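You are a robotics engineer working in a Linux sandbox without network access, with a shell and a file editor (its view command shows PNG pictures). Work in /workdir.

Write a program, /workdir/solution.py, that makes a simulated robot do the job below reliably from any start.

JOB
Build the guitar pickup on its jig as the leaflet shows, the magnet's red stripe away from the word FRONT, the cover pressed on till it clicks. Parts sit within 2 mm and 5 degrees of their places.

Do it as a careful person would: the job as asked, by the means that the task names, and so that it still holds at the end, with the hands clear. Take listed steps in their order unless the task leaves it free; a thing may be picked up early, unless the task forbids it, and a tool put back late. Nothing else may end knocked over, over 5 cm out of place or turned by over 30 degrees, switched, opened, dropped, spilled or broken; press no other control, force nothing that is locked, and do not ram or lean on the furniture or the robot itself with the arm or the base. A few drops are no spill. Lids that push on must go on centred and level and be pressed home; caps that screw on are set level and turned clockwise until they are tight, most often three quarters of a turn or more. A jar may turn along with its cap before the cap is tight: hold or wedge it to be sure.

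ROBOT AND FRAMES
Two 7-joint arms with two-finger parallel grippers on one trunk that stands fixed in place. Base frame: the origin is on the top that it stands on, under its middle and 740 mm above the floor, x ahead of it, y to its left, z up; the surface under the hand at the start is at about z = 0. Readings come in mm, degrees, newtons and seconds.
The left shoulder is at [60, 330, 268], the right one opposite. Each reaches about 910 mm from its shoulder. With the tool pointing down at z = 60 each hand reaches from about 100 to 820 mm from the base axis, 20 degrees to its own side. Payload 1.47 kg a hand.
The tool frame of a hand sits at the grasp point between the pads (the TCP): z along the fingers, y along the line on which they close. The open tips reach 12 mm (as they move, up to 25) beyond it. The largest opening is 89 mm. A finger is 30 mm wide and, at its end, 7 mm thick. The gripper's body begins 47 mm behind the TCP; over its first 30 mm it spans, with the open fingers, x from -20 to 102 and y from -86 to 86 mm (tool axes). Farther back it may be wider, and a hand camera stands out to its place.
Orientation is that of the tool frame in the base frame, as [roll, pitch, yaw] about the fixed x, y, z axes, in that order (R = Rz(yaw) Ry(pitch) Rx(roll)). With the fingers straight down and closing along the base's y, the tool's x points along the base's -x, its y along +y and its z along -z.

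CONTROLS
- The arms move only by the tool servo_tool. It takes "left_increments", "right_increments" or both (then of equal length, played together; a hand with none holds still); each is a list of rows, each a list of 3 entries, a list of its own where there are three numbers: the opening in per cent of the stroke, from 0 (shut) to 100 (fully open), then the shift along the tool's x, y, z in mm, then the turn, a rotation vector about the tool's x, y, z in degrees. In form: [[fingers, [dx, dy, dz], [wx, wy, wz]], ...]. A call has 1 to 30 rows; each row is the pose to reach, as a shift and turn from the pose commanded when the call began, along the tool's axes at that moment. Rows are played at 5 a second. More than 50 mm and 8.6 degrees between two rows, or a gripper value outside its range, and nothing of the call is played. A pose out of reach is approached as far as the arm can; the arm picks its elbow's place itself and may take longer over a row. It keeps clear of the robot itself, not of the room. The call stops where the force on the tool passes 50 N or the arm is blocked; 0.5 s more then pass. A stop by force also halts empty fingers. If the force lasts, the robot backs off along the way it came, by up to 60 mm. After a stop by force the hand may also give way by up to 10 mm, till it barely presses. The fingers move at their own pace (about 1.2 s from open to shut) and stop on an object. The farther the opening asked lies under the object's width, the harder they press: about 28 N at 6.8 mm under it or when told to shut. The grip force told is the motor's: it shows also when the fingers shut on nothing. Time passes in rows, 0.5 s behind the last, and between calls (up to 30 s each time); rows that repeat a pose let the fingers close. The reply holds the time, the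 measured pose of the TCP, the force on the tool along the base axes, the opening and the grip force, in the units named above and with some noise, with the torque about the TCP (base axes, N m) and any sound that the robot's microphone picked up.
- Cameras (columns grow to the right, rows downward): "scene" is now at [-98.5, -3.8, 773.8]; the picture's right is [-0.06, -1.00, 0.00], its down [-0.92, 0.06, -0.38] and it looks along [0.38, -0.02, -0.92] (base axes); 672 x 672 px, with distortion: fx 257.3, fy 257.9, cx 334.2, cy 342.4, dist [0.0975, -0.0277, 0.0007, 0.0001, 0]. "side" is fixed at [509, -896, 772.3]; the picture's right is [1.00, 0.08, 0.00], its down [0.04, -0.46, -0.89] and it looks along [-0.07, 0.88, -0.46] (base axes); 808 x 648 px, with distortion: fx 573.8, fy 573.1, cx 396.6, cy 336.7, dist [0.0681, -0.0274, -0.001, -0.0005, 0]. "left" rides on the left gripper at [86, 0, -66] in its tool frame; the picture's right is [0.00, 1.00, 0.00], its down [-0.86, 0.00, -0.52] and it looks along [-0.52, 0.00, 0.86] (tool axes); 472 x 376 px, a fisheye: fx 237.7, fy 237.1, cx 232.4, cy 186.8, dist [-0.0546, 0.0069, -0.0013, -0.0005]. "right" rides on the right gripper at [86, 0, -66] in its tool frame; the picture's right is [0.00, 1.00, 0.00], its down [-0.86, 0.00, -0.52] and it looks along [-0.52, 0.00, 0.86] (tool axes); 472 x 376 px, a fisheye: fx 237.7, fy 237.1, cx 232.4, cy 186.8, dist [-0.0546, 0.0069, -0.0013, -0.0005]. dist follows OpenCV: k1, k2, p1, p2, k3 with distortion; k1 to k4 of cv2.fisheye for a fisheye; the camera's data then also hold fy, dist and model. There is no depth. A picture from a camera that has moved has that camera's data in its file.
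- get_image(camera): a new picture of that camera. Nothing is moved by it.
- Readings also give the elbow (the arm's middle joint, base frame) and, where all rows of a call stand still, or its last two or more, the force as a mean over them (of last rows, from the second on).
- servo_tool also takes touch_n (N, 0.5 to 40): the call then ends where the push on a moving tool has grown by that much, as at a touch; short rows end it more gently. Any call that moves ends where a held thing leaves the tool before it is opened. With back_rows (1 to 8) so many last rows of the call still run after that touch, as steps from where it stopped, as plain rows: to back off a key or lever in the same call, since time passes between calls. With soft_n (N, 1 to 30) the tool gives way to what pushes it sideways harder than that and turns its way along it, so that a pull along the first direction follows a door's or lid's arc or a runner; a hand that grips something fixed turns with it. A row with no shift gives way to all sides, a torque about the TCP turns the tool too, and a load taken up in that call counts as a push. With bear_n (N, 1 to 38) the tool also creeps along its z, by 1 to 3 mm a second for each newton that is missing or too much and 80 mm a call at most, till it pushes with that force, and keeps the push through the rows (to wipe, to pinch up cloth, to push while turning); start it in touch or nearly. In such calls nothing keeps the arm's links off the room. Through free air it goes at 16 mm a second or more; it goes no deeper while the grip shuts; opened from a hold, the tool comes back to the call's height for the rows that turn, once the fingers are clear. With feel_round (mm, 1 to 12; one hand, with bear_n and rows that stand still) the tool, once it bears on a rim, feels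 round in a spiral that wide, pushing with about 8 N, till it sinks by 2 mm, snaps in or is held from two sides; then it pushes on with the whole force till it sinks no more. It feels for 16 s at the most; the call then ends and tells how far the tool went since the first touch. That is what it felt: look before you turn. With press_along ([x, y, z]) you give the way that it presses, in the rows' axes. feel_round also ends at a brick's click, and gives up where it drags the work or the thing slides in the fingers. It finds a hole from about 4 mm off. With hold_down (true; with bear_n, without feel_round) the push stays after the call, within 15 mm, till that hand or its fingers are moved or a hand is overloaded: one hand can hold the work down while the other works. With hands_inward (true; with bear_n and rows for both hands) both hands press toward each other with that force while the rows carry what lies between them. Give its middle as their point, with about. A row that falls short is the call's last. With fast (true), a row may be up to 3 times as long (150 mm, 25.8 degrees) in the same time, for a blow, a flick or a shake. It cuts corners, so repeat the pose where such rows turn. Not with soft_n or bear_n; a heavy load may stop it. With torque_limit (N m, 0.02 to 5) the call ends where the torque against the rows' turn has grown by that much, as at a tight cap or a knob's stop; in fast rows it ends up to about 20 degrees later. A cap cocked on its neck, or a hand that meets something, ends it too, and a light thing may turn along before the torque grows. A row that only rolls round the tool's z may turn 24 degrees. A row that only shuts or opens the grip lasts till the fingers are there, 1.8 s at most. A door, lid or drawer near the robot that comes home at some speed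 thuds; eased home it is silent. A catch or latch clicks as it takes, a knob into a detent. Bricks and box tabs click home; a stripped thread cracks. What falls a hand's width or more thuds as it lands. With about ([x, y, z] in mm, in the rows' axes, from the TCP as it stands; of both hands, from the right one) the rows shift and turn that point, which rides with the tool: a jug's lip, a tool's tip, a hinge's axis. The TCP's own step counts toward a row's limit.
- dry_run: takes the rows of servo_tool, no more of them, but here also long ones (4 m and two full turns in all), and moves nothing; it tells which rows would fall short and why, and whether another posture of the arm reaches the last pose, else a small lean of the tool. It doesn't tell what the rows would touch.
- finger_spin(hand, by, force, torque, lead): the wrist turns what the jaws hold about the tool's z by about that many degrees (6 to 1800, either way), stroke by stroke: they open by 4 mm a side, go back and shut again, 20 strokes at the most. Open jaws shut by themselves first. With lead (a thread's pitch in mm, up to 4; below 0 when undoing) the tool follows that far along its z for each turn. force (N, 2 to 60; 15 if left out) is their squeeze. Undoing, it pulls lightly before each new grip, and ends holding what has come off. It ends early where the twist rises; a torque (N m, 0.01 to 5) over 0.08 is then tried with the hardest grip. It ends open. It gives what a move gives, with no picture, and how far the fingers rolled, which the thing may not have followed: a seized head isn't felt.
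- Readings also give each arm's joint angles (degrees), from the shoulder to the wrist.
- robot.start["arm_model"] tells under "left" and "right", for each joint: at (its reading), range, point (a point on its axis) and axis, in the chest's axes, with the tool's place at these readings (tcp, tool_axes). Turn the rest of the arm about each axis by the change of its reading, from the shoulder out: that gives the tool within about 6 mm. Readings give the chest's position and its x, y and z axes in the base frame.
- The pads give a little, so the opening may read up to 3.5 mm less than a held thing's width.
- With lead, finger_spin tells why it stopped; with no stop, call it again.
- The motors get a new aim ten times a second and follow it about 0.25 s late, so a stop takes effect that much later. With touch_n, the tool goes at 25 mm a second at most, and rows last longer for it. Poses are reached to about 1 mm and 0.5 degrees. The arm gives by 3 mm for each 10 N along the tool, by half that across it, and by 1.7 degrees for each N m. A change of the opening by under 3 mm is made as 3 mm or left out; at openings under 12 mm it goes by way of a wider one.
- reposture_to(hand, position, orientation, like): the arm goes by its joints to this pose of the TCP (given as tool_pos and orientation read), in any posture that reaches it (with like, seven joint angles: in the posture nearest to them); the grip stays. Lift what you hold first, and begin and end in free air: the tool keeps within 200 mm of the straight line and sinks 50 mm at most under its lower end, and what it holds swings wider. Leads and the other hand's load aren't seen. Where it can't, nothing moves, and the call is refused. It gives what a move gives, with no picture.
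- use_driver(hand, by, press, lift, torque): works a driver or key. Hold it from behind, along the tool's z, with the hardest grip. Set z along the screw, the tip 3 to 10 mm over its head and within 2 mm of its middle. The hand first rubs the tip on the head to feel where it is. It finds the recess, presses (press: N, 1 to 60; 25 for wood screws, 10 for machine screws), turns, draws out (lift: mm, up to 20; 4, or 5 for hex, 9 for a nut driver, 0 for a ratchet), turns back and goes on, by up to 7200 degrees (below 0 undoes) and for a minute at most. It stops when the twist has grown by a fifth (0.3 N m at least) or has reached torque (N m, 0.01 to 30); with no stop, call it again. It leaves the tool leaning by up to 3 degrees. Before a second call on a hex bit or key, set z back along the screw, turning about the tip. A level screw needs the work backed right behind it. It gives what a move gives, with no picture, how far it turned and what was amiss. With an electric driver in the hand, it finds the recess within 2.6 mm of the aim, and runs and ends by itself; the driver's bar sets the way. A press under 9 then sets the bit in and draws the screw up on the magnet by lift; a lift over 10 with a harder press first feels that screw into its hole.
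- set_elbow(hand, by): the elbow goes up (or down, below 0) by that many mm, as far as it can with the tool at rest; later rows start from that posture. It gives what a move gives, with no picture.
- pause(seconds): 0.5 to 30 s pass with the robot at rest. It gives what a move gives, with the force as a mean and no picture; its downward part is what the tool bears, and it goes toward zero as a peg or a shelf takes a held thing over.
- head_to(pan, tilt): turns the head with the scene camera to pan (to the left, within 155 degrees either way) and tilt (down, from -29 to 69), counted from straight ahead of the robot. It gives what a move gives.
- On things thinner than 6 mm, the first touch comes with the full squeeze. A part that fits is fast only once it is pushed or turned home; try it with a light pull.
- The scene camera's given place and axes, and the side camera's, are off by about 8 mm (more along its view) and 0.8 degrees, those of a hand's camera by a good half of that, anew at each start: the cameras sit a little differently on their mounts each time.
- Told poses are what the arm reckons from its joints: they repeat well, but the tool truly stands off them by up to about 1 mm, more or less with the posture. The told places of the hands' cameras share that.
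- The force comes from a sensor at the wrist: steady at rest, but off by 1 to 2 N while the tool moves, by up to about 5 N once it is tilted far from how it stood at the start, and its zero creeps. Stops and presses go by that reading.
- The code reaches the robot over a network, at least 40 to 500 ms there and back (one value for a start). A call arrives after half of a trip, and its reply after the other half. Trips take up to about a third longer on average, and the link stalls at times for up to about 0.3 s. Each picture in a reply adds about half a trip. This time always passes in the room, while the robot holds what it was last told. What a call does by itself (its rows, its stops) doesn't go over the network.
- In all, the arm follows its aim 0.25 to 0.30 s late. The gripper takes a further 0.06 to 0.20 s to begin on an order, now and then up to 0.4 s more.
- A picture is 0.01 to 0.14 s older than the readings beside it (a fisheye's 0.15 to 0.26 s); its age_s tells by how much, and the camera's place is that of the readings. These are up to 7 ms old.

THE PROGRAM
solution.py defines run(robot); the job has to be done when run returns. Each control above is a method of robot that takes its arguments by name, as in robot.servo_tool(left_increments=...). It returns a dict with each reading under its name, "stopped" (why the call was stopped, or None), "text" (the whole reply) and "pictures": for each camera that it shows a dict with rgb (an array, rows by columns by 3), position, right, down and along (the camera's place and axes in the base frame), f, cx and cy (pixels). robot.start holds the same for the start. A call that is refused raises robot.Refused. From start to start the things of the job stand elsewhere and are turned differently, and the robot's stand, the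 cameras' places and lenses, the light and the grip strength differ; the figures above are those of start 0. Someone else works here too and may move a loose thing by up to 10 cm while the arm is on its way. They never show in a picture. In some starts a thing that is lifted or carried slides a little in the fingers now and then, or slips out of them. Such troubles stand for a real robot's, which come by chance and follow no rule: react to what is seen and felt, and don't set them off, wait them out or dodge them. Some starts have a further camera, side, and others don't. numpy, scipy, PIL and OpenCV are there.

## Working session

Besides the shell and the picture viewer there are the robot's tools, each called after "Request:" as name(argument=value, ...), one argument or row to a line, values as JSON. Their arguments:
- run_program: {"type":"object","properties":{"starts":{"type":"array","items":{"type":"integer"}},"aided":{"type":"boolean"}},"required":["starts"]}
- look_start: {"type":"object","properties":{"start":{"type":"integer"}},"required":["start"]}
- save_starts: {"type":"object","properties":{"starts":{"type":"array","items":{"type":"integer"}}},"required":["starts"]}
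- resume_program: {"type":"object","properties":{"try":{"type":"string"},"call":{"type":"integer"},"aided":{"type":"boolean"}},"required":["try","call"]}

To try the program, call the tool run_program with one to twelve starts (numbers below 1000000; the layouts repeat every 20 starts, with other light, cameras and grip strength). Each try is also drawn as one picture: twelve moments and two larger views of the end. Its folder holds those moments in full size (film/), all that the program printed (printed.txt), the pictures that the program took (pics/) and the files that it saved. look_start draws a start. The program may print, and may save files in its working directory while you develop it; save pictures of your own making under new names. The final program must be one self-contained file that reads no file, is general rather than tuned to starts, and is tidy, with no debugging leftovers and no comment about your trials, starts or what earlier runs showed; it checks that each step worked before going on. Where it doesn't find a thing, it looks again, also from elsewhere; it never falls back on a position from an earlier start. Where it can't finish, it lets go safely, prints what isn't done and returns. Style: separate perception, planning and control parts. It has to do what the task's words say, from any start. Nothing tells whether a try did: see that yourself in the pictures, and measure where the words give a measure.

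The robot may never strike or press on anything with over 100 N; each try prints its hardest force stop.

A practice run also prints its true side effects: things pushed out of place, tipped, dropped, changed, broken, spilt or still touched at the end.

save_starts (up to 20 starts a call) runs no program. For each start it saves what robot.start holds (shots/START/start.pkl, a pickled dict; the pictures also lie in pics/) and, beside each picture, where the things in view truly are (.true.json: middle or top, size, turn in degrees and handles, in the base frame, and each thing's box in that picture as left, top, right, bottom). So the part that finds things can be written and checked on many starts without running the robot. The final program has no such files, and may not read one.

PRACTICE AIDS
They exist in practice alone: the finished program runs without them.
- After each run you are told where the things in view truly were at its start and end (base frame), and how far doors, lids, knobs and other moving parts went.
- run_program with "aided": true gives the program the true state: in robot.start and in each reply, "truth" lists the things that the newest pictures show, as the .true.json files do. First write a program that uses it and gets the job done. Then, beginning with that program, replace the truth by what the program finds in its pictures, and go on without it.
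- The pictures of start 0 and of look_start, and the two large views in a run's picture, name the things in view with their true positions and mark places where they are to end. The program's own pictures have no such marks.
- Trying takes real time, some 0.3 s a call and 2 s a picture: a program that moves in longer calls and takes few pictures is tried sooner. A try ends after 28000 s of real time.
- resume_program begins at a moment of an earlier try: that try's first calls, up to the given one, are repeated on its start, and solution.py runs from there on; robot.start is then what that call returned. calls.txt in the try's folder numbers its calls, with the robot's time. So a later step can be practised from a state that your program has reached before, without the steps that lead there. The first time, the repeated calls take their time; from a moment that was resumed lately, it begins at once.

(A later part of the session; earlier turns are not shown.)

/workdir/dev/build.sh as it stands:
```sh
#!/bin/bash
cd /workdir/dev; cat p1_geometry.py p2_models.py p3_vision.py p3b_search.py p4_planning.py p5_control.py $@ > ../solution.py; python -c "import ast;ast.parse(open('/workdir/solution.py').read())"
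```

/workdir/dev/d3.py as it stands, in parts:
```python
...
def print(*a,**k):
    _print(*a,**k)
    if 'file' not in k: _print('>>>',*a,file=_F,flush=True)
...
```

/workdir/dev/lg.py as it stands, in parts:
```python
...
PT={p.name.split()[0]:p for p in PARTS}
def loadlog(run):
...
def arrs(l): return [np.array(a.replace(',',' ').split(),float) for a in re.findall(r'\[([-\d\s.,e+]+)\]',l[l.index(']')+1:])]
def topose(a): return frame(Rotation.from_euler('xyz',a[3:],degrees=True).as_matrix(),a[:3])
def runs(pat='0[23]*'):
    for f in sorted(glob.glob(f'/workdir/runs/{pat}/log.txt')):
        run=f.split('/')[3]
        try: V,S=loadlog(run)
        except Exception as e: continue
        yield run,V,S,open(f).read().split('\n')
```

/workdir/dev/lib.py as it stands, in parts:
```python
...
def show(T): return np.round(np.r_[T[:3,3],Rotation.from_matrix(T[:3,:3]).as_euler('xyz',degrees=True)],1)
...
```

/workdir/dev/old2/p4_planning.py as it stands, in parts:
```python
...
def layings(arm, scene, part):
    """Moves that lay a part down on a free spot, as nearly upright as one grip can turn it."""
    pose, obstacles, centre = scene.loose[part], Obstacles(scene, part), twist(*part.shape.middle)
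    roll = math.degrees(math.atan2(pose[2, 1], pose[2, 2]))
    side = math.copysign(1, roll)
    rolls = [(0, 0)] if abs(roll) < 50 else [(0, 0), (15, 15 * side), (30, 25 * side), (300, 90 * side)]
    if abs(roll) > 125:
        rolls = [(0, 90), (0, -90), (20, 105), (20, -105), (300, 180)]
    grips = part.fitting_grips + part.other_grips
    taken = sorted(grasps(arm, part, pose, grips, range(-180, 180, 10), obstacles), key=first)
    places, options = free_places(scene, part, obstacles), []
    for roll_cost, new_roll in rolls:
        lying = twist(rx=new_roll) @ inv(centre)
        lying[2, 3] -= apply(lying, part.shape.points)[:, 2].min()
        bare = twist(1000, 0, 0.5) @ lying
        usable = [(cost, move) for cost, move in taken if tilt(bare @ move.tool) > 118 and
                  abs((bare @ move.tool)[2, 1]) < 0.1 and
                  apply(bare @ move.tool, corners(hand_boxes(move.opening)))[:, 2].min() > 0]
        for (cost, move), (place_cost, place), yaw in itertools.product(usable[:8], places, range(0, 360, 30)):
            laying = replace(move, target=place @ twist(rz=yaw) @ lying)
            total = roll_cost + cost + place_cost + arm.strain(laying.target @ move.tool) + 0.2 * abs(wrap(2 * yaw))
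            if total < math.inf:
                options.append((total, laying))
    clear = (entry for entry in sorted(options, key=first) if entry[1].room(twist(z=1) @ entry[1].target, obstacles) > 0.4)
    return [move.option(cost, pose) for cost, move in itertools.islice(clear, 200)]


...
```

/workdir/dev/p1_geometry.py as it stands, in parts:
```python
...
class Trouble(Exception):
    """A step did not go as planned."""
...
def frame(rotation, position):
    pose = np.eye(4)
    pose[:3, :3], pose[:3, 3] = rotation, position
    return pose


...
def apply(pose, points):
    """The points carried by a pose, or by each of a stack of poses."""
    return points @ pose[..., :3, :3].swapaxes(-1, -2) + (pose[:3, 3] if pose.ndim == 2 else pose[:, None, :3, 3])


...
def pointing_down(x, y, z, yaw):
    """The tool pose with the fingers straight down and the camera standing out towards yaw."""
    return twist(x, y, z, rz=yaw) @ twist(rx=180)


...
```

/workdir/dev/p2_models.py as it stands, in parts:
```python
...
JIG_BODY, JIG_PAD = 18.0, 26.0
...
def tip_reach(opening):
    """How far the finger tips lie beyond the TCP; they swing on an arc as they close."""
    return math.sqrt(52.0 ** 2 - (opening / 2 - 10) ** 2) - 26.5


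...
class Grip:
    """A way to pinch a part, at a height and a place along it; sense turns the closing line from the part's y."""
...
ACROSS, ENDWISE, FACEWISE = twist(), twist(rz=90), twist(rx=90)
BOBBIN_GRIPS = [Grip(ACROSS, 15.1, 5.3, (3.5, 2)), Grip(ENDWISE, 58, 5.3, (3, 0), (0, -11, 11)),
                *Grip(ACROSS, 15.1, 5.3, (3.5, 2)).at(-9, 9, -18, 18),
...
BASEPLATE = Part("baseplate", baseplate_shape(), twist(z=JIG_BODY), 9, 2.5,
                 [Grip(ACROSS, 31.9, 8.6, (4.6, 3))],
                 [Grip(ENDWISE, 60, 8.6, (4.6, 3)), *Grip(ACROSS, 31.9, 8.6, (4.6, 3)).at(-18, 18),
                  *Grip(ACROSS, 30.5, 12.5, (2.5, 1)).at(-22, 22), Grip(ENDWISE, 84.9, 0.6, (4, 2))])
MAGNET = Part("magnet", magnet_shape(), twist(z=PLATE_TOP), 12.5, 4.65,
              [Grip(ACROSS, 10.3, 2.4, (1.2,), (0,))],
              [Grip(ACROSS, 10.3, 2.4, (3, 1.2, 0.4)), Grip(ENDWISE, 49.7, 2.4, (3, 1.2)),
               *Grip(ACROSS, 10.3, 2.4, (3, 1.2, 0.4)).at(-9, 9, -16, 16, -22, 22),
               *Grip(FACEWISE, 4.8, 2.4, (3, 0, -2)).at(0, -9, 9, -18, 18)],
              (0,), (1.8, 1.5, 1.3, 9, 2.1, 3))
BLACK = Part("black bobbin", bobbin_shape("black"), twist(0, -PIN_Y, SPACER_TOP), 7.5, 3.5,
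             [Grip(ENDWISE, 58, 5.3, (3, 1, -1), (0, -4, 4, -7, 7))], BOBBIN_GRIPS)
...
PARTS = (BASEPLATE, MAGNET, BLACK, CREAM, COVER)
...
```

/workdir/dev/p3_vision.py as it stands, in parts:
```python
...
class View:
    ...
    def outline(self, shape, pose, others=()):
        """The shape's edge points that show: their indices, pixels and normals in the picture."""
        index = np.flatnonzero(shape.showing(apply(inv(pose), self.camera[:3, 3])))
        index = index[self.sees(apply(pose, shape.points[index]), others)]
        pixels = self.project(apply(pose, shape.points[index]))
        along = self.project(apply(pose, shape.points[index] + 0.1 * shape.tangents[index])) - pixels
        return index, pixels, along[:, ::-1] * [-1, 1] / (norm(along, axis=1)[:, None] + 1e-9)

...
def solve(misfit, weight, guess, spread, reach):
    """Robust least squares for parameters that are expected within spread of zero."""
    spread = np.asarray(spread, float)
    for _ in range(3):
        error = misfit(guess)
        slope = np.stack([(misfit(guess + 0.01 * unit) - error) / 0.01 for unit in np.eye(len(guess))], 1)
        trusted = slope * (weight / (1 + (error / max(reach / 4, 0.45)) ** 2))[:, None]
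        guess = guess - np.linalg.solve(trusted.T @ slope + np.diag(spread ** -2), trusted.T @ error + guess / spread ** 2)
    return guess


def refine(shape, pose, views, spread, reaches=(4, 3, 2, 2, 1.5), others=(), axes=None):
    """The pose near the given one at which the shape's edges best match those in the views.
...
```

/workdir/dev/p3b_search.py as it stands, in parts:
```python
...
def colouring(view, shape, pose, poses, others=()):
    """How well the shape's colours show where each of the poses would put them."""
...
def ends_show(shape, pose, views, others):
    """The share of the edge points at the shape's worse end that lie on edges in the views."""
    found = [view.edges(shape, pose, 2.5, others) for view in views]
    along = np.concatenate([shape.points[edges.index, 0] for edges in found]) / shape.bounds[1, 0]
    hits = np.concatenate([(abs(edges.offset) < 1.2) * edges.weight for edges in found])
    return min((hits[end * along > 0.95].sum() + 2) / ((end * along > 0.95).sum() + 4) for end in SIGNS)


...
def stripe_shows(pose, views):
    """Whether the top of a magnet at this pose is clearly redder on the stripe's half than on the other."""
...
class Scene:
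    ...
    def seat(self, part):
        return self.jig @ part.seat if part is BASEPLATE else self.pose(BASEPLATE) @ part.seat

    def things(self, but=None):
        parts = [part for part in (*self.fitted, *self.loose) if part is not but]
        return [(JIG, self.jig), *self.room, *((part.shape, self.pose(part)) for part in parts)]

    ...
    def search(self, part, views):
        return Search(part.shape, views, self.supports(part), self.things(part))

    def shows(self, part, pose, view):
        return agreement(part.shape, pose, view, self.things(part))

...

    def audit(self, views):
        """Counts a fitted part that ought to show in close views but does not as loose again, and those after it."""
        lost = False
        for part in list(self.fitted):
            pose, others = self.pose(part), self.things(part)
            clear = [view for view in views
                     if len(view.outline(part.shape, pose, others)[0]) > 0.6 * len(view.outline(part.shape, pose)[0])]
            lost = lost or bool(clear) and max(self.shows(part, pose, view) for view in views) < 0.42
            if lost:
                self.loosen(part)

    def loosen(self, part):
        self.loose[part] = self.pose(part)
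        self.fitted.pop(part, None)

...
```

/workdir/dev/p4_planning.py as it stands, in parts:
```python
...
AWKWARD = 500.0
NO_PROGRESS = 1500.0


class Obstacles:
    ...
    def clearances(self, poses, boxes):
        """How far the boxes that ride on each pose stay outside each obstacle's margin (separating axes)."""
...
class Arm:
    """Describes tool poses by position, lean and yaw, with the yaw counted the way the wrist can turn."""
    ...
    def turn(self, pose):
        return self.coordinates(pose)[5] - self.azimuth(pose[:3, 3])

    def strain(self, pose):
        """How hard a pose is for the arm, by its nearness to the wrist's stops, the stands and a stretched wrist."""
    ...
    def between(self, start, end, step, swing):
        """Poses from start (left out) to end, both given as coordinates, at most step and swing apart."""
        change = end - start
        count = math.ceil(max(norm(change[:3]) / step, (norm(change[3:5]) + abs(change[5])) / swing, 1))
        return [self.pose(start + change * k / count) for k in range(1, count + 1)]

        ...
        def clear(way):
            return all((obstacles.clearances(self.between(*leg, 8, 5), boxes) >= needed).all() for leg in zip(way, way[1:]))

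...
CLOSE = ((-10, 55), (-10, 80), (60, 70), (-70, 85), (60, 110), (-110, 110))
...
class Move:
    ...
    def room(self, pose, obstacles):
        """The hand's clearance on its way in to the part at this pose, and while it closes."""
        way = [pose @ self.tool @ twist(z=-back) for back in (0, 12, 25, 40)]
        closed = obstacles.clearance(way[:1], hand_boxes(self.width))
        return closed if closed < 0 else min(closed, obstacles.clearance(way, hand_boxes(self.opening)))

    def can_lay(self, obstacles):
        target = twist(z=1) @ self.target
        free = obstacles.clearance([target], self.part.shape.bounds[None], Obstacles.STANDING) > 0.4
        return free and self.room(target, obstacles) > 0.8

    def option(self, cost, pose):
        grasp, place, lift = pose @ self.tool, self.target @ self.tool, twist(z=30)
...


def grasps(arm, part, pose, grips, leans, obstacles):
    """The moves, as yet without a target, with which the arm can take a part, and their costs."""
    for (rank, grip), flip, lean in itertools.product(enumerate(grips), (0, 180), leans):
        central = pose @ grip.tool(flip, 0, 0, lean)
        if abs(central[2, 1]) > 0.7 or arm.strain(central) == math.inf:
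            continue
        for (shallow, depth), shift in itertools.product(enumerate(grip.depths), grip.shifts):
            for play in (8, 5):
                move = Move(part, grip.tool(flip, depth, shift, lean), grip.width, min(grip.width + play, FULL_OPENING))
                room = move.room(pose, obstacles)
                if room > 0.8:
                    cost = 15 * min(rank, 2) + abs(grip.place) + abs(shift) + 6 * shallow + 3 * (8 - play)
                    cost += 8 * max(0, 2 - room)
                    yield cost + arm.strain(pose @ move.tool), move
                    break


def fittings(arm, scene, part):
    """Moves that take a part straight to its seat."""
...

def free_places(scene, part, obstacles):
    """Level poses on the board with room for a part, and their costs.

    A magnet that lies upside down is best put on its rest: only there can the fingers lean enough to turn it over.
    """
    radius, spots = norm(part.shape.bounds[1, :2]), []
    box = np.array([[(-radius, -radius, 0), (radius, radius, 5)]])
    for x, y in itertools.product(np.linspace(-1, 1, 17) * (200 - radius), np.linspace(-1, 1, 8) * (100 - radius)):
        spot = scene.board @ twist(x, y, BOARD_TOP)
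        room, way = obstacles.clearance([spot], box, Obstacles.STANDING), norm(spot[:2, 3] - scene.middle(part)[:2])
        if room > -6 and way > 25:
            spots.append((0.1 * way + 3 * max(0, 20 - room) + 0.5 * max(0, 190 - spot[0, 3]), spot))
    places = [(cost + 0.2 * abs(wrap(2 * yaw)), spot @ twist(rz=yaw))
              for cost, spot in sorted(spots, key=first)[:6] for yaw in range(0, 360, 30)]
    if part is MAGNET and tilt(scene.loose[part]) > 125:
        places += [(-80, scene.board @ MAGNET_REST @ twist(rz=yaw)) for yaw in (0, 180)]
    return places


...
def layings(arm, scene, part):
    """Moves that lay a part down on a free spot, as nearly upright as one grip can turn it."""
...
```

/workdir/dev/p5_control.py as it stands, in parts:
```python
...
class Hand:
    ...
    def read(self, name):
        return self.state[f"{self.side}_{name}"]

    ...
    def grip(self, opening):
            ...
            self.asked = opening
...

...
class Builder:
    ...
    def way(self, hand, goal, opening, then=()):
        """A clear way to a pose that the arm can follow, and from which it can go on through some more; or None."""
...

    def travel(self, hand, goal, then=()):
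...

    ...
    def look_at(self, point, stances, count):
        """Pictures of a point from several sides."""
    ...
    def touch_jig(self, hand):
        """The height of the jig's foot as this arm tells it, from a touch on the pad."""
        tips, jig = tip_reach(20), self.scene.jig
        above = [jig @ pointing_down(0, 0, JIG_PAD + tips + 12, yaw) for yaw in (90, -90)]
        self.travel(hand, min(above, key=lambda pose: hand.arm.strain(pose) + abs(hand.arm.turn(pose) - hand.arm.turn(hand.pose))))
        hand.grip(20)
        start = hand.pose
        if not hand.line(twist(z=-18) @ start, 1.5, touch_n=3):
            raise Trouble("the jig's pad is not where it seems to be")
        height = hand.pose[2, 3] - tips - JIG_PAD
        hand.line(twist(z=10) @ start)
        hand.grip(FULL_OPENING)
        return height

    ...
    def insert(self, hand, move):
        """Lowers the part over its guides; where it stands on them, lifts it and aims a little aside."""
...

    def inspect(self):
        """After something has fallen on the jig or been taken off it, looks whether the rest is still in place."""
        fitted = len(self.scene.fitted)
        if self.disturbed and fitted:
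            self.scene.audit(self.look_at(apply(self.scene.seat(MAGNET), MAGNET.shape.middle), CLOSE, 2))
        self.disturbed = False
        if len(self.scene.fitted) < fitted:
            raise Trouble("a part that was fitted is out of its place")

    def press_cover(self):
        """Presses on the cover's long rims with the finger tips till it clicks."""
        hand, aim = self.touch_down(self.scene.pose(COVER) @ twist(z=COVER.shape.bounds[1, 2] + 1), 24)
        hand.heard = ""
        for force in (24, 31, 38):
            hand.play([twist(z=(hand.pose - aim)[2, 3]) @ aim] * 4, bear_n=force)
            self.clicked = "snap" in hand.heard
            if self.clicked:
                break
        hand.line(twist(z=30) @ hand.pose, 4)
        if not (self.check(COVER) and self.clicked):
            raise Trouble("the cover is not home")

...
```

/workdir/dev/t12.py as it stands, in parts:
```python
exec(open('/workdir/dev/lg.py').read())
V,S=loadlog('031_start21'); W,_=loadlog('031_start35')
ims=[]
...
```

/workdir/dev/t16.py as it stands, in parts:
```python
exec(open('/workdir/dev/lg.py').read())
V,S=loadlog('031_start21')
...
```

```bash
cd /workdir/dev; python sx.py 032_start29 "MOVE|>>>|SABOT|measure|dry run" 175 | sed -n 31,42p; grep -n "dry run" ../runs/032_start23/log.txt | sed -n '58,60p;200p;500p;900p' | cut -c1-420; grep -n -A3 "^\[385 " ../runs/032_start23/log.txt | cut -c1-200 | head -3;  grep -n "measure black\|audit" ../runs/032_start23/log.txt | cut -c1-160 | tail -8; grep -n "dry run" ../runs/032_start32/log.txt | cut -c1-420 | head -5
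```

```text
363 measure black True [79, 80] [265.4 93.9 34.3 -90 -0.6 -85.4] [0.59, 0.74] true [272, 95, 34] y94 t90
>>> the black lies out of the hands' reach.
375 measure black True [83, 84] [274.6 94.8 34 -78.8 0.4 94.3] [0.61, 0.65] true [272, 95, 34] y94 t90
386 MOVE right black LAY [-0 -14 22.1 180 -70 90] 66 cost 118 at [255.7 93.5 52.1 -179.6 8.8 -175.7] to [224.1 215.8 11 -15 -0 60.5]
411 measure black True [89, 90] [226.9 214.8 9 -0 -0 -117.4] [0.91, 0.97] true [228, 215, 15] y63 t0
423 MOVE right black fit [0 0 24.2 180 0 -90] 66 cost 16 at [226.9 214.8 33.2 -180 -0 152.6] to [286.2 89.8 41.2 0 0 90]
460 measure cream True [98, 99] [312.1 -136.7 0 0 0 24.2] [0.83, 0.9] true [313, -136, 6] y24 t0
464 MOVE right cream LAY [-21 0 27.2 180 0 0] 23.1 cost 73 at [292.9 -145.3 27.2 -180 0 24.2] to [365.4 -80.2 9 0 -0 90.4]
490 measure cream True [102, 103] [365.3 -80.1 9 0 -0 -89.3] [0.79, 0.86] true [366, -80, 15] y91 t0
494 MOVE right cream fit [0 5 24.2 180 0 90] 66 cost 5 at [370.3 -80 33.2 180 -0 0.7] to [302.2 89.7 41.2 -0 -0 -90.1]
506 SABOTAGE cream [303.8 97.4 72.4 4.2 -0 -94.5]
>>> the cream was dropped on purpose.
137:[394 656s]   dry run fails right 5 [258.  95.  68.   0. -10. 181.] [233. 210.  64.  27.  49. 151.] [174. -58. -96. 126. -76.  72. -64.] right : row 2, 3, 4 (row 2: joint 1 at its end (1 is at the shoulder); short by 110.0 mm and 0.0 degrees; another posture of the arm reaches the last pose)
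140:[408 665s]   dry run fails right 2 [253. 200.  54.  27.  49. 151.] [213. 219.  72.   0.  -0. 163.] [174. -98. -97. 100. -45.  60. -75.] right : row 1, 2 (row 1: joint 1 at its end (1 is at the shoulder); short by 16.0 mm and 18.0 degrees; another posture of the arm reaches the last pose)
141:[409 665s]   dry run fails right 4 [253. 200.  54.  27.  49. 151.] [213. 219.  72.   0.  -0. 163.] [174. -98. -97. 100. -45.  60. -75.] right : row 2, 3, 4 (row 2: joint 1 at its end (1 is at the shoulder); short by 15.0 mm and 18.0 degrees; another posture of the arm reaches the last pose)
281:[549 696s]   dry run fails right 5 [253. 200.  54.  27.  49. 151.] [213. 219.  97.   0.  -0. 163.] [174. -98. -97. 100. -45.  60. -75.] right : row 3, 4, 5 (row 3: joint 1 at its end (1 is at the shoulder); short by 2.0 mm and 28.0 degrees; another posture of the arm reaches the last pose)
581:[849 769s]   dry run fails right 4 [253. 200.  54.  27.  49. 151.] [179. 175. 127.  -0.  -0.  43.] [174. -98. -97. 100. -45.  60. -75.] right : row 3, 4, 5, 6 (row 3: joint 1 at its end (1 is at the shoulder); short by 5.0 mm and 8.0 degrees; another posture of the arm reaches the last pose)
981:[1255 865s]   dry run fails right 2 [276. 120. 128.   0.   0. -61.] [232. 213.  97.  -0.   0. -17.] [175. -49. -98. 115. -53.  68. 161.] right : row 1 (row 1: joint 1 at its end (1 is at the shoulder); short by 104.0 mm and 43.0 degrees; another posture of the arm reaches the last pose)
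133:[385 650s] MOVE right black bobbin LAY [ -0.  -19.7  19.9 180.  -80.   90. ] 66 cost 135 at [ 258.3   94.7   53.8 -179.9   10.  -179.4] to [224.3 215.   12.2 -25.   -0.   61.4]
134-[386 651s] confirm black bobbin True 62 [278.   94.5  34.1 -90.    0.1  90.7] 0.73 true [273.0, 95.0, 34.0] y91.0 t90
135-[390 653s]   lower False [-0.37  0.22 -0.28  0.   -0.1   0.27] [ 0.2 -0.8  0.4] 65.9
65:[284 568s] measure black bobbin True [52, 53] [276.2  89.6  34.6  59.2   4.5 -92.8] [0.53, 0.6] true [273.0, 89.0, 34.0] y90.0 t90
66:[290 574s] audit [54, 55] ['baseplate', 'magnet'] [('bas', [0.78, 0.74]), ('mag', [0.93, 0.77]), ('bla', [0.44, 0.47])]
131:[374 633s] measure black bobbin True [58, 59] [278.3  94.8  34.1 -90.    0.1  90.5] [0.85, 0.89] true [273.0, 95.0, 34.0] y91.0 t90
132:[380 639s] audit [60, 61] ['baseplate', 'magnet'] [('bas', [0.86, 0.85]), ('mag', [0.82, 0.9]), ('bla', [0.92, 0.72])]
1155:[1435 917s] measure black bobbin True [64, 65] [ 225.8  214.9    9.     0.     0.  -117.7] [0.8, 0.95] true [225.0, 214.0, 15.0] y62.0 t0
1156:[1441 922s] audit [66, 67] ['baseplate', 'magnet'] [('bas', [0.56, 0.64]), ('mag', [0.25, 0.69])]
1182:[1533 1024s] audit [84, 85] ['baseplate', 'magnet', 'black bobbin'] [('bas', [0.86, 0.66]), ('mag', [1.0, 1.0]), ('bla', [0.45, 0.38])]
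1212:[1658 1160s] audit [105, 106] ['baseplate', 'magnet', 'black bobbin', 'cream bobbin'] [('bas', [0.76, 0.85]), ('mag', [0.07, 0.0]), ('bla', [0.64, 0.5]), (
```

```bash
cd /workdir/dev; export OMP_NUM_THREADS=1 OPENBLAS_NUM_THREADS=1; cat > t17.py <<'E'
exec(open('/workdir/dev/lg.py').read())
out=[]
def judge(S,p,vs,tag):
    pose,others=S.pose(p),S.things(p)
    share=max(len(v.outline(p.shape,pose,others)[0])/max(1,len(v.outline(p.shape,pose)[0])) for v in vs)
    if share<0.6: return
    q=refine(p.shape,pose,vs,[1,1,1,3,1,1],(2,2,1.5),others)
    out.append((max(S.shows(p,q,v) for v in vs),max(S.shows(p,pose,v) for v in vs),max(colouring(v,p.shape,q,q[None],others)[0] for v in vs),p.name,tag))
for run,V,S,L in runs('032*'):
    fitted=dict(S.fitted); last={}
    for l in L:
        m=re.search(r'measure (magnet|black|cream|cover)[a-z ]* True',l)
        if m: last={PT[m.group(1)]:topose(arrs(l)[1])}
        if ' audit ' in l and last:
            ids=arrs(l)[0]; part=list(last)[0]
            S.fitted={p:fitted[p] for p in PARTS[:PARTS.index(part)]}; S.loose=dict(last)
            for p in S.fitted: judge(S,p,[V[int(i)] for i in ids],(run,ids))
out.sort(key=first); print(len(out)); [print(np.array(o[:3]),o[3:]) for o in out[:6]]; print('colour',sorted((round(o[2],2),o[3][:3]) for o in out)[:8])
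out.clear()
V,S=loadlog('031_start35'); S.loose={}; f=dict(S.fitted)
for ids in ((72,73),(102,103),(117,118)):
    for p in PARTS[:4]:
        if p is MAGNET: continue
        S.fitted={BASEPLATE:f[BASEPLATE]}
        S.fitted[p]=inv(S.jig)@S.seat(p) if p is not BASEPLATE else f[p]
        judge(S,p,[V[i] for i in ids],ids)
V,S=loadlog('032_start29'); S.loose={}; f=dict(S.fitted)
for ids in ((39,40),(48,49),(61,62)):
    for p in PARTS[1:4]:
        S.fitted={BASEPLATE:f[BASEPLATE],p:f[p]}
        judge(S,p,[V[i] for i in ids],ids)
print('absent'); [print(np.array(o[:3]),o[3:]) for o in out]
E
python t17.py
```

```text
90
[0.8  0.62 0.47] ('black bobbin', ('032_start35', array([94., 95.])))
[0.8  0.75 0.82] ('cream bobbin', ('032_start29', array([135., 136.])))
[0.82 0.69 0.83] ('black bobbin', ('032_start35', array([100., 101.])))
[0.83 0.7  0.86] ('cream bobbin', ('032_start21', array([83., 84.])))
[0.83 0.76 0.53] ('black bobbin', ('032_start26', array([65., 66.])))
[0.84 0.85 0.82] ('cream bobbin', ('032_start29', array([141., 142.])))
colour [(np.float64(0.01), 'mag'), (np.float64(0.01), 'mag'), (np.float64(0.04), 'mag'), (np.float64(0.05), 'mag'), (np.float64(0.1), 'mag'), (np.float64(0.24), 'mag'), (np.float64(0.29), 'bla'), (np.float64(0.38), 'bla')]
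absent
[0.32 0.33 0.  ] ('baseplate', (72, 73))
[0.49 0.33 0.15] ('black bobbin', (72, 73))
[0.37 0.29 0.02] ('cream bobbin', (72, 73))
[0.34 0.32 0.  ] ('baseplate', (102, 103))
[0.34 0.23 0.08] ('black bobbin', (102, 103))
[0.4  0.36 0.  ] ('cream bobbin', (102, 103))
[0.36 0.24 0.  ] ('baseplate', (117, 118))
[0.23 0.14 0.1 ] ('black bobbin', (117, 118))
[0.36 0.35 0.01] ('cream bobbin', (117, 118))
[0.21 0.3  0.  ] ('magnet', (39, 40))
[0.4  0.38 0.01] ('black bobbin', (39, 40))
[0.24 0.26 0.13] ('cream bobbin', (39, 40))
[0.42 0.33 0.01] ('magnet', (48, 49))
[0.38 0.39 0.07] ('black bobbin', (48, 49))
[0.26 0.27 0.13] ('cream bobbin', (48, 49))
[0.93 0.83 0.75] ('magnet', (61, 62))
[0.33 0.32 0.15] ('black bobbin', (61, 62))
[0.43 0.34 0.05] ('cream bobbin', (61, 62))
```

```bash
cd /workdir/dev; export OMP_NUM_THREADS=1 OPENBLAS_NUM_THREADS=1; python - <<'E'
s=open('p3b_search.py').read()
a=s.index('    def audit(self, views):'); b=s.index('    def loosen(')
s=s[:a]+'''    def gone(self, part, views):
        """Whether a fitted part ought to show in some close views but does not."""
        shape, pose, others = part.shape, self.pose(part), self.things(part)
        if all(len(view.outline(shape, pose, others)[0]) <= 0.6 * len(view.outline(shape, pose)[0]) for view in views):
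            return False
        pose = refine(shape, pose, views, [1, 1, 1, 3, 1, 1], (2, 2, 1.5), others)
        return max(self.shows(part, pose, view) for view in views) < 0.58

    def audit(self, views):
        """Counts a fitted part that is gone as loose again, and those after it too; tells whether all was in place."""
        lost = list(itertools.dropwhile(lambda part: not self.gone(part, views), self.fitted))
        for part in lost:
            self.loosen(part)
        return not lost

'''+s[b:]
open('p3b_search.py','w').write(s)
s=open('p5_control.py').read()
a=s.index('    def inspect(self):'); b=s.index('    def press_cover(')
s=s[:a]+'''    def inspect(self):
        """After something has fallen on the jig or been taken off it, looks whether the rest is still in place."""
        disturbed, self.disturbed = self.disturbed, False
        if disturbed and self.scene.fitted:
            views = self.look_at(apply(self.scene.seat(MAGNET), MAGNET.shape.middle), CLOSE, 2)
            if not self.scene.audit(views):
                raise Trouble("a part that was fitted is out of its place")

'''+s[b:]
open('p5_control.py','w').write(s)
s=open('p4_planning.py').read()
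s=s.replace("return closed if closed < 0 else min(","return closed if closed < TIGHT else min(")
s=s.replace('''NO_PROGRESS = 1500.0
''','''NO_PROGRESS = 1500.0
ROOMY, TIGHT = 0.8, -0.8
''')
s=s.replace("return free and self.room(target, obstacles) > 0.8","return free and self.room(target, obstacles) > ROOMY")
s=s.replace('''                if room > 0.8:
                    cost = 15 * min(rank, 2) + abs(grip.place) + abs(shift) + 6 * shallow + 3 * (8 - play)
                    cost += 8 * max(0, 2 - room)
''','''                if room > (ROOMY if play > 5 else TIGHT):
                    cost = 15 * min(rank, 2) + abs(grip.place) + abs(shift) + 6 * shallow + 3 * (8 - play)
                    cost += 8 * max(0, 2 - room) + AWKWARD * (room < ROOMY)
''')
open('p4_planning.py','w').write(s)
s=open('p2_models.py').read()
s=s.replace("Grip(ENDWISE, 58, 5.3, (3, 0), (0, -11, 11)),","Grip(ENDWISE, 58, 5.3, (3, 0), (0, -10, 10, -13, 13)),")
open('p2_models.py','w').write(s)
E
cat > t16.py <<'E'
exec(open('/workdir/dev/lg.py').read())
V,S=loadlog('032_start29')
S.fitted={p:S.fitted[p] for p in PARTS[:2]}
arms=[Arm([60,-330]),Arm([60,330])]
for a in ([265.7,94,34.1,-90,-0,-85.7],[265.4,93.9,34.1,90,-0.1,94.3]):
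  for arm in arms:
    S.loose[BLACK]=topose(np.array(a))
    t=time.time()
    o=sorted(layings(arm,S,BLACK))
    print(show(S.loose[BLACK]),len(o),round(time.time()-t,1),[(round(x.cost),show(x.move.tool),x.opening) for x in o[:1]])
E
python t16.py; python s11.py "(0,2,9,12)" | cut -c1-200
```

```text
[265.7  94.   34.1 -90.    0.  -85.7] 60 1.4 [(1556, array([ -0. , -18.9,  -7.7, -90. , -90. ,   0. ]), 66)]
[265.7  94.   34.1 -90.    0.  -85.7] 60 1.4 [(1556, array([ -0. , -18.9,  -7.7, -90. , -90. ,   0. ]), 66)]
[265.4  93.9  34.1  90.   -0.1  94.3] 60 1.4 [(1556, array([  0. ,  18.9,  -7.7,  90. , -90. ,   0. ]), 66)]
[265.4  93.9  34.1  90.   -0.1  94.3] 60 1.4 [(1556, array([  0. ,  18.9,  -7.7,  90. , -90. ,   0. ]), 66)]
 0 | basep t7 LAY 48/65 | magne t0 14/- | black t0 0/4 | cream t16 LAY 41/546 | cover t0 0/1 18+36s
 2 | basep t0 LAY 121/97 | magne t0 14/- | black t0 ERR[ 0.18  0.48  1.28  0.2  -0.34  0.15] 0/6 | cream t0 11/33 | cover t0 0/5 18+33s
 9 | basep t9 15/11 | magne t0 7/- (moved) | black t1 13/15 | cream t0 LAY 75/75 | cover t0 0/0 18+40s<sys>:0: UserWarning: Gimbal lock detected. Setting third angle to zero since it is not possible to uniquely determine all angles.
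```

```bash
cd /workdir/dev; awk 'length>120 {print FILENAME":"FNR": "$0}' p1_geometry.py p2_models.py p3_vision.py p3b_search.py p4_planning.py p5_control.py; python -m pyflakes --version 2>&1 | head -1
```

```text
p3_vision.py:146:         guess = guess - np.linalg.solve(trusted.T @ slope + np.diag(spread ** -2), trusted.T @ error + guess / spread ** 2)
p3b_search.py:147:             steps = self.random.normal(size=(160, 6)) * (self.random.random((160, 6)) < 0.6) * size * [2, 2, 3, 10, 4, 5]
p3b_search.py:287:         if part is MAGNET and ends_show(part.shape, pose, views, others) < (0.42 if stripe_shows(pose, views) else 0.58):
p4_planning.py:87:         """Ways at a height that turn the tool as they go, first, last, over the hub, or by way of an easy pose there."""
p4_planning.py:100:             return all((obstacles.clearances(self.between(*leg, 8, 5), boxes) >= needed).all() for leg in zip(way, way[1:]))
p4_planning.py:244:     taken = sorted(grasps(arm, part, pose, part.fitting_grips + part.other_grips, range(-180, 180, 10), obstacles), key=first)
p5_control.py:21:         return frame(Rotation.from_euler("xyz", self.read("orientation"), degrees=True).as_matrix(), self.read("tool_pos"))
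p5_control.py:221:         self.travel(hand, min(above, key=lambda pose: hand.arm.strain(pose) + abs(hand.arm.turn(pose) - hand.arm.turn(hand.pose))))
p5_control.py:275:             costs = {hand: min([option.cost for option in fittings(hand.arm, scene, part)], default=1000) for hand in self.hands}
python3.13: No module named pyflakes
```

```bash
cd /workdir/dev; export OMP_NUM_THREADS=1 OPENBLAS_NUM_THREADS=1; python - <<'E'
def sub(f,a,b):
    s=open(f).read(); assert s.count(a)==1,(f,a); open(f,'w').write(s.replace(a,b))
sub('p3_vision.py','''        guess = guess - np.linalg.solve(trusted.T @ slope + np.diag(spread ** -2), trusted.T @ error + guess / spread ** 2)
''','''        guess = guess - np.linalg.solve(trusted.T @ slope + np.diag(prior), trusted.T @ error + prior * guess)
''')
sub('p3_vision.py','''    spread = np.asarray(spread, float)
''','''    prior = np.asarray(spread, float) ** -2
''')
sub('p3b_search.py','''            steps = self.random.normal(size=(160, 6)) * (self.random.random((160, 6)) < 0.6) * size * [2, 2, 3, 10, 4, 5]
''','''            steps = self.random.normal(size=(160, 6)) * size * [2, 2, 3, 10, 4, 5]
            steps *= self.random.random(steps.shape) < 0.6
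''')
sub('p3b_search.py','''        if part is MAGNET and ends_show(part.shape, pose, views, others) < (0.42 if stripe_shows(pose, views) else 0.58):
            return False
''','''        if part is MAGNET:
            if ends_show(part.shape, pose, views, others) < (0.42 if stripe_shows(pose, views) else 0.58):
                return False
''')
sub('p4_planning.py','''"""Ways at a height that turn the tool as they go, first, last, over the hub, or by way of an easy pose there."""''','''"""Ways at a height that turn the tool as they go, first, last, over the hub, or via an easy pose there."""''')
sub('p4_planning.py','''            return all((obstacles.clearances(self.between(*leg, 8, 5), boxes) >= needed).all() for leg in zip(way, way[1:]))
''','''            legs = (self.between(*leg, 8, 5) for leg in zip(way, way[1:]))
            return all((obstacles.clearances(poses, boxes) >= needed).all() for poses in legs)
''')
sub('p4_planning.py','''    taken = sorted(grasps(arm, part, pose, part.fitting_grips + part.other_grips, range(-180, 180, 10), obstacles), key=first)
''','''    grips = part.fitting_grips + part.other_grips
    taken = sorted(grasps(arm, part, pose, grips, range(-180, 180, 10), obstacles), key=first)
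''')
sub('p5_control.py','''        return frame(Rotation.from_euler("xyz", self.read("orientation"), degrees=True).as_matrix(), self.read("tool_pos"))
''','''        rotation = Rotation.from_euler("xyz", self.read("orientation"), degrees=True)
        return frame(rotation.as_matrix(), self.read("tool_pos"))
''')
sub('p5_control.py','''        tips, jig = tip_reach(20), self.scene.jig
        above = [jig @ pointing_down(0, 0, JIG_PAD + tips + 12, yaw) for yaw in (90, -90)]
        self.travel(hand, min(above, key=lambda pose: hand.arm.strain(pose) + abs(hand.arm.turn(pose) - hand.arm.turn(hand.pose))))
''','''        tips, arm = tip_reach(20), hand.arm
        above = [self.scene.jig @ pointing_down(0, 0, JIG_PAD + tips + 12, yaw) for yaw in (90, -90)]
        self.travel(hand, min(above, key=lambda pose: arm.strain(pose) + abs(arm.turn(pose) - arm.turn(hand.pose))))
''')
sub('p5_control.py','''            costs = {hand: min([option.cost for option in fittings(hand.arm, scene, part)], default=1000) for hand in self.hands}
            self.lead = min(self.hands, key=lambda hand: costs[hand] + 10 * (hand is not self.lead))
''','''            self.lead = min(self.hands, key=lambda hand: effort(hand.arm, scene, part) + 10 * (hand is not self.lead))
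''')
sub('p4_planning.py','''def free_places(''','''def effort(arm, scene, part):
    return min((option.cost for option in fittings(arm, scene, part)), default=AWKWARD)


def free_places(''')
E
awk 'length>120 {print FILENAME":"FNR": "$0}' p[1-5]*.py; ./build.sh d3.py; python -c "import sys; sys.path.insert(0,'/workdir'); import solution"; rm -f log.txt
```

```text
(no output)
```

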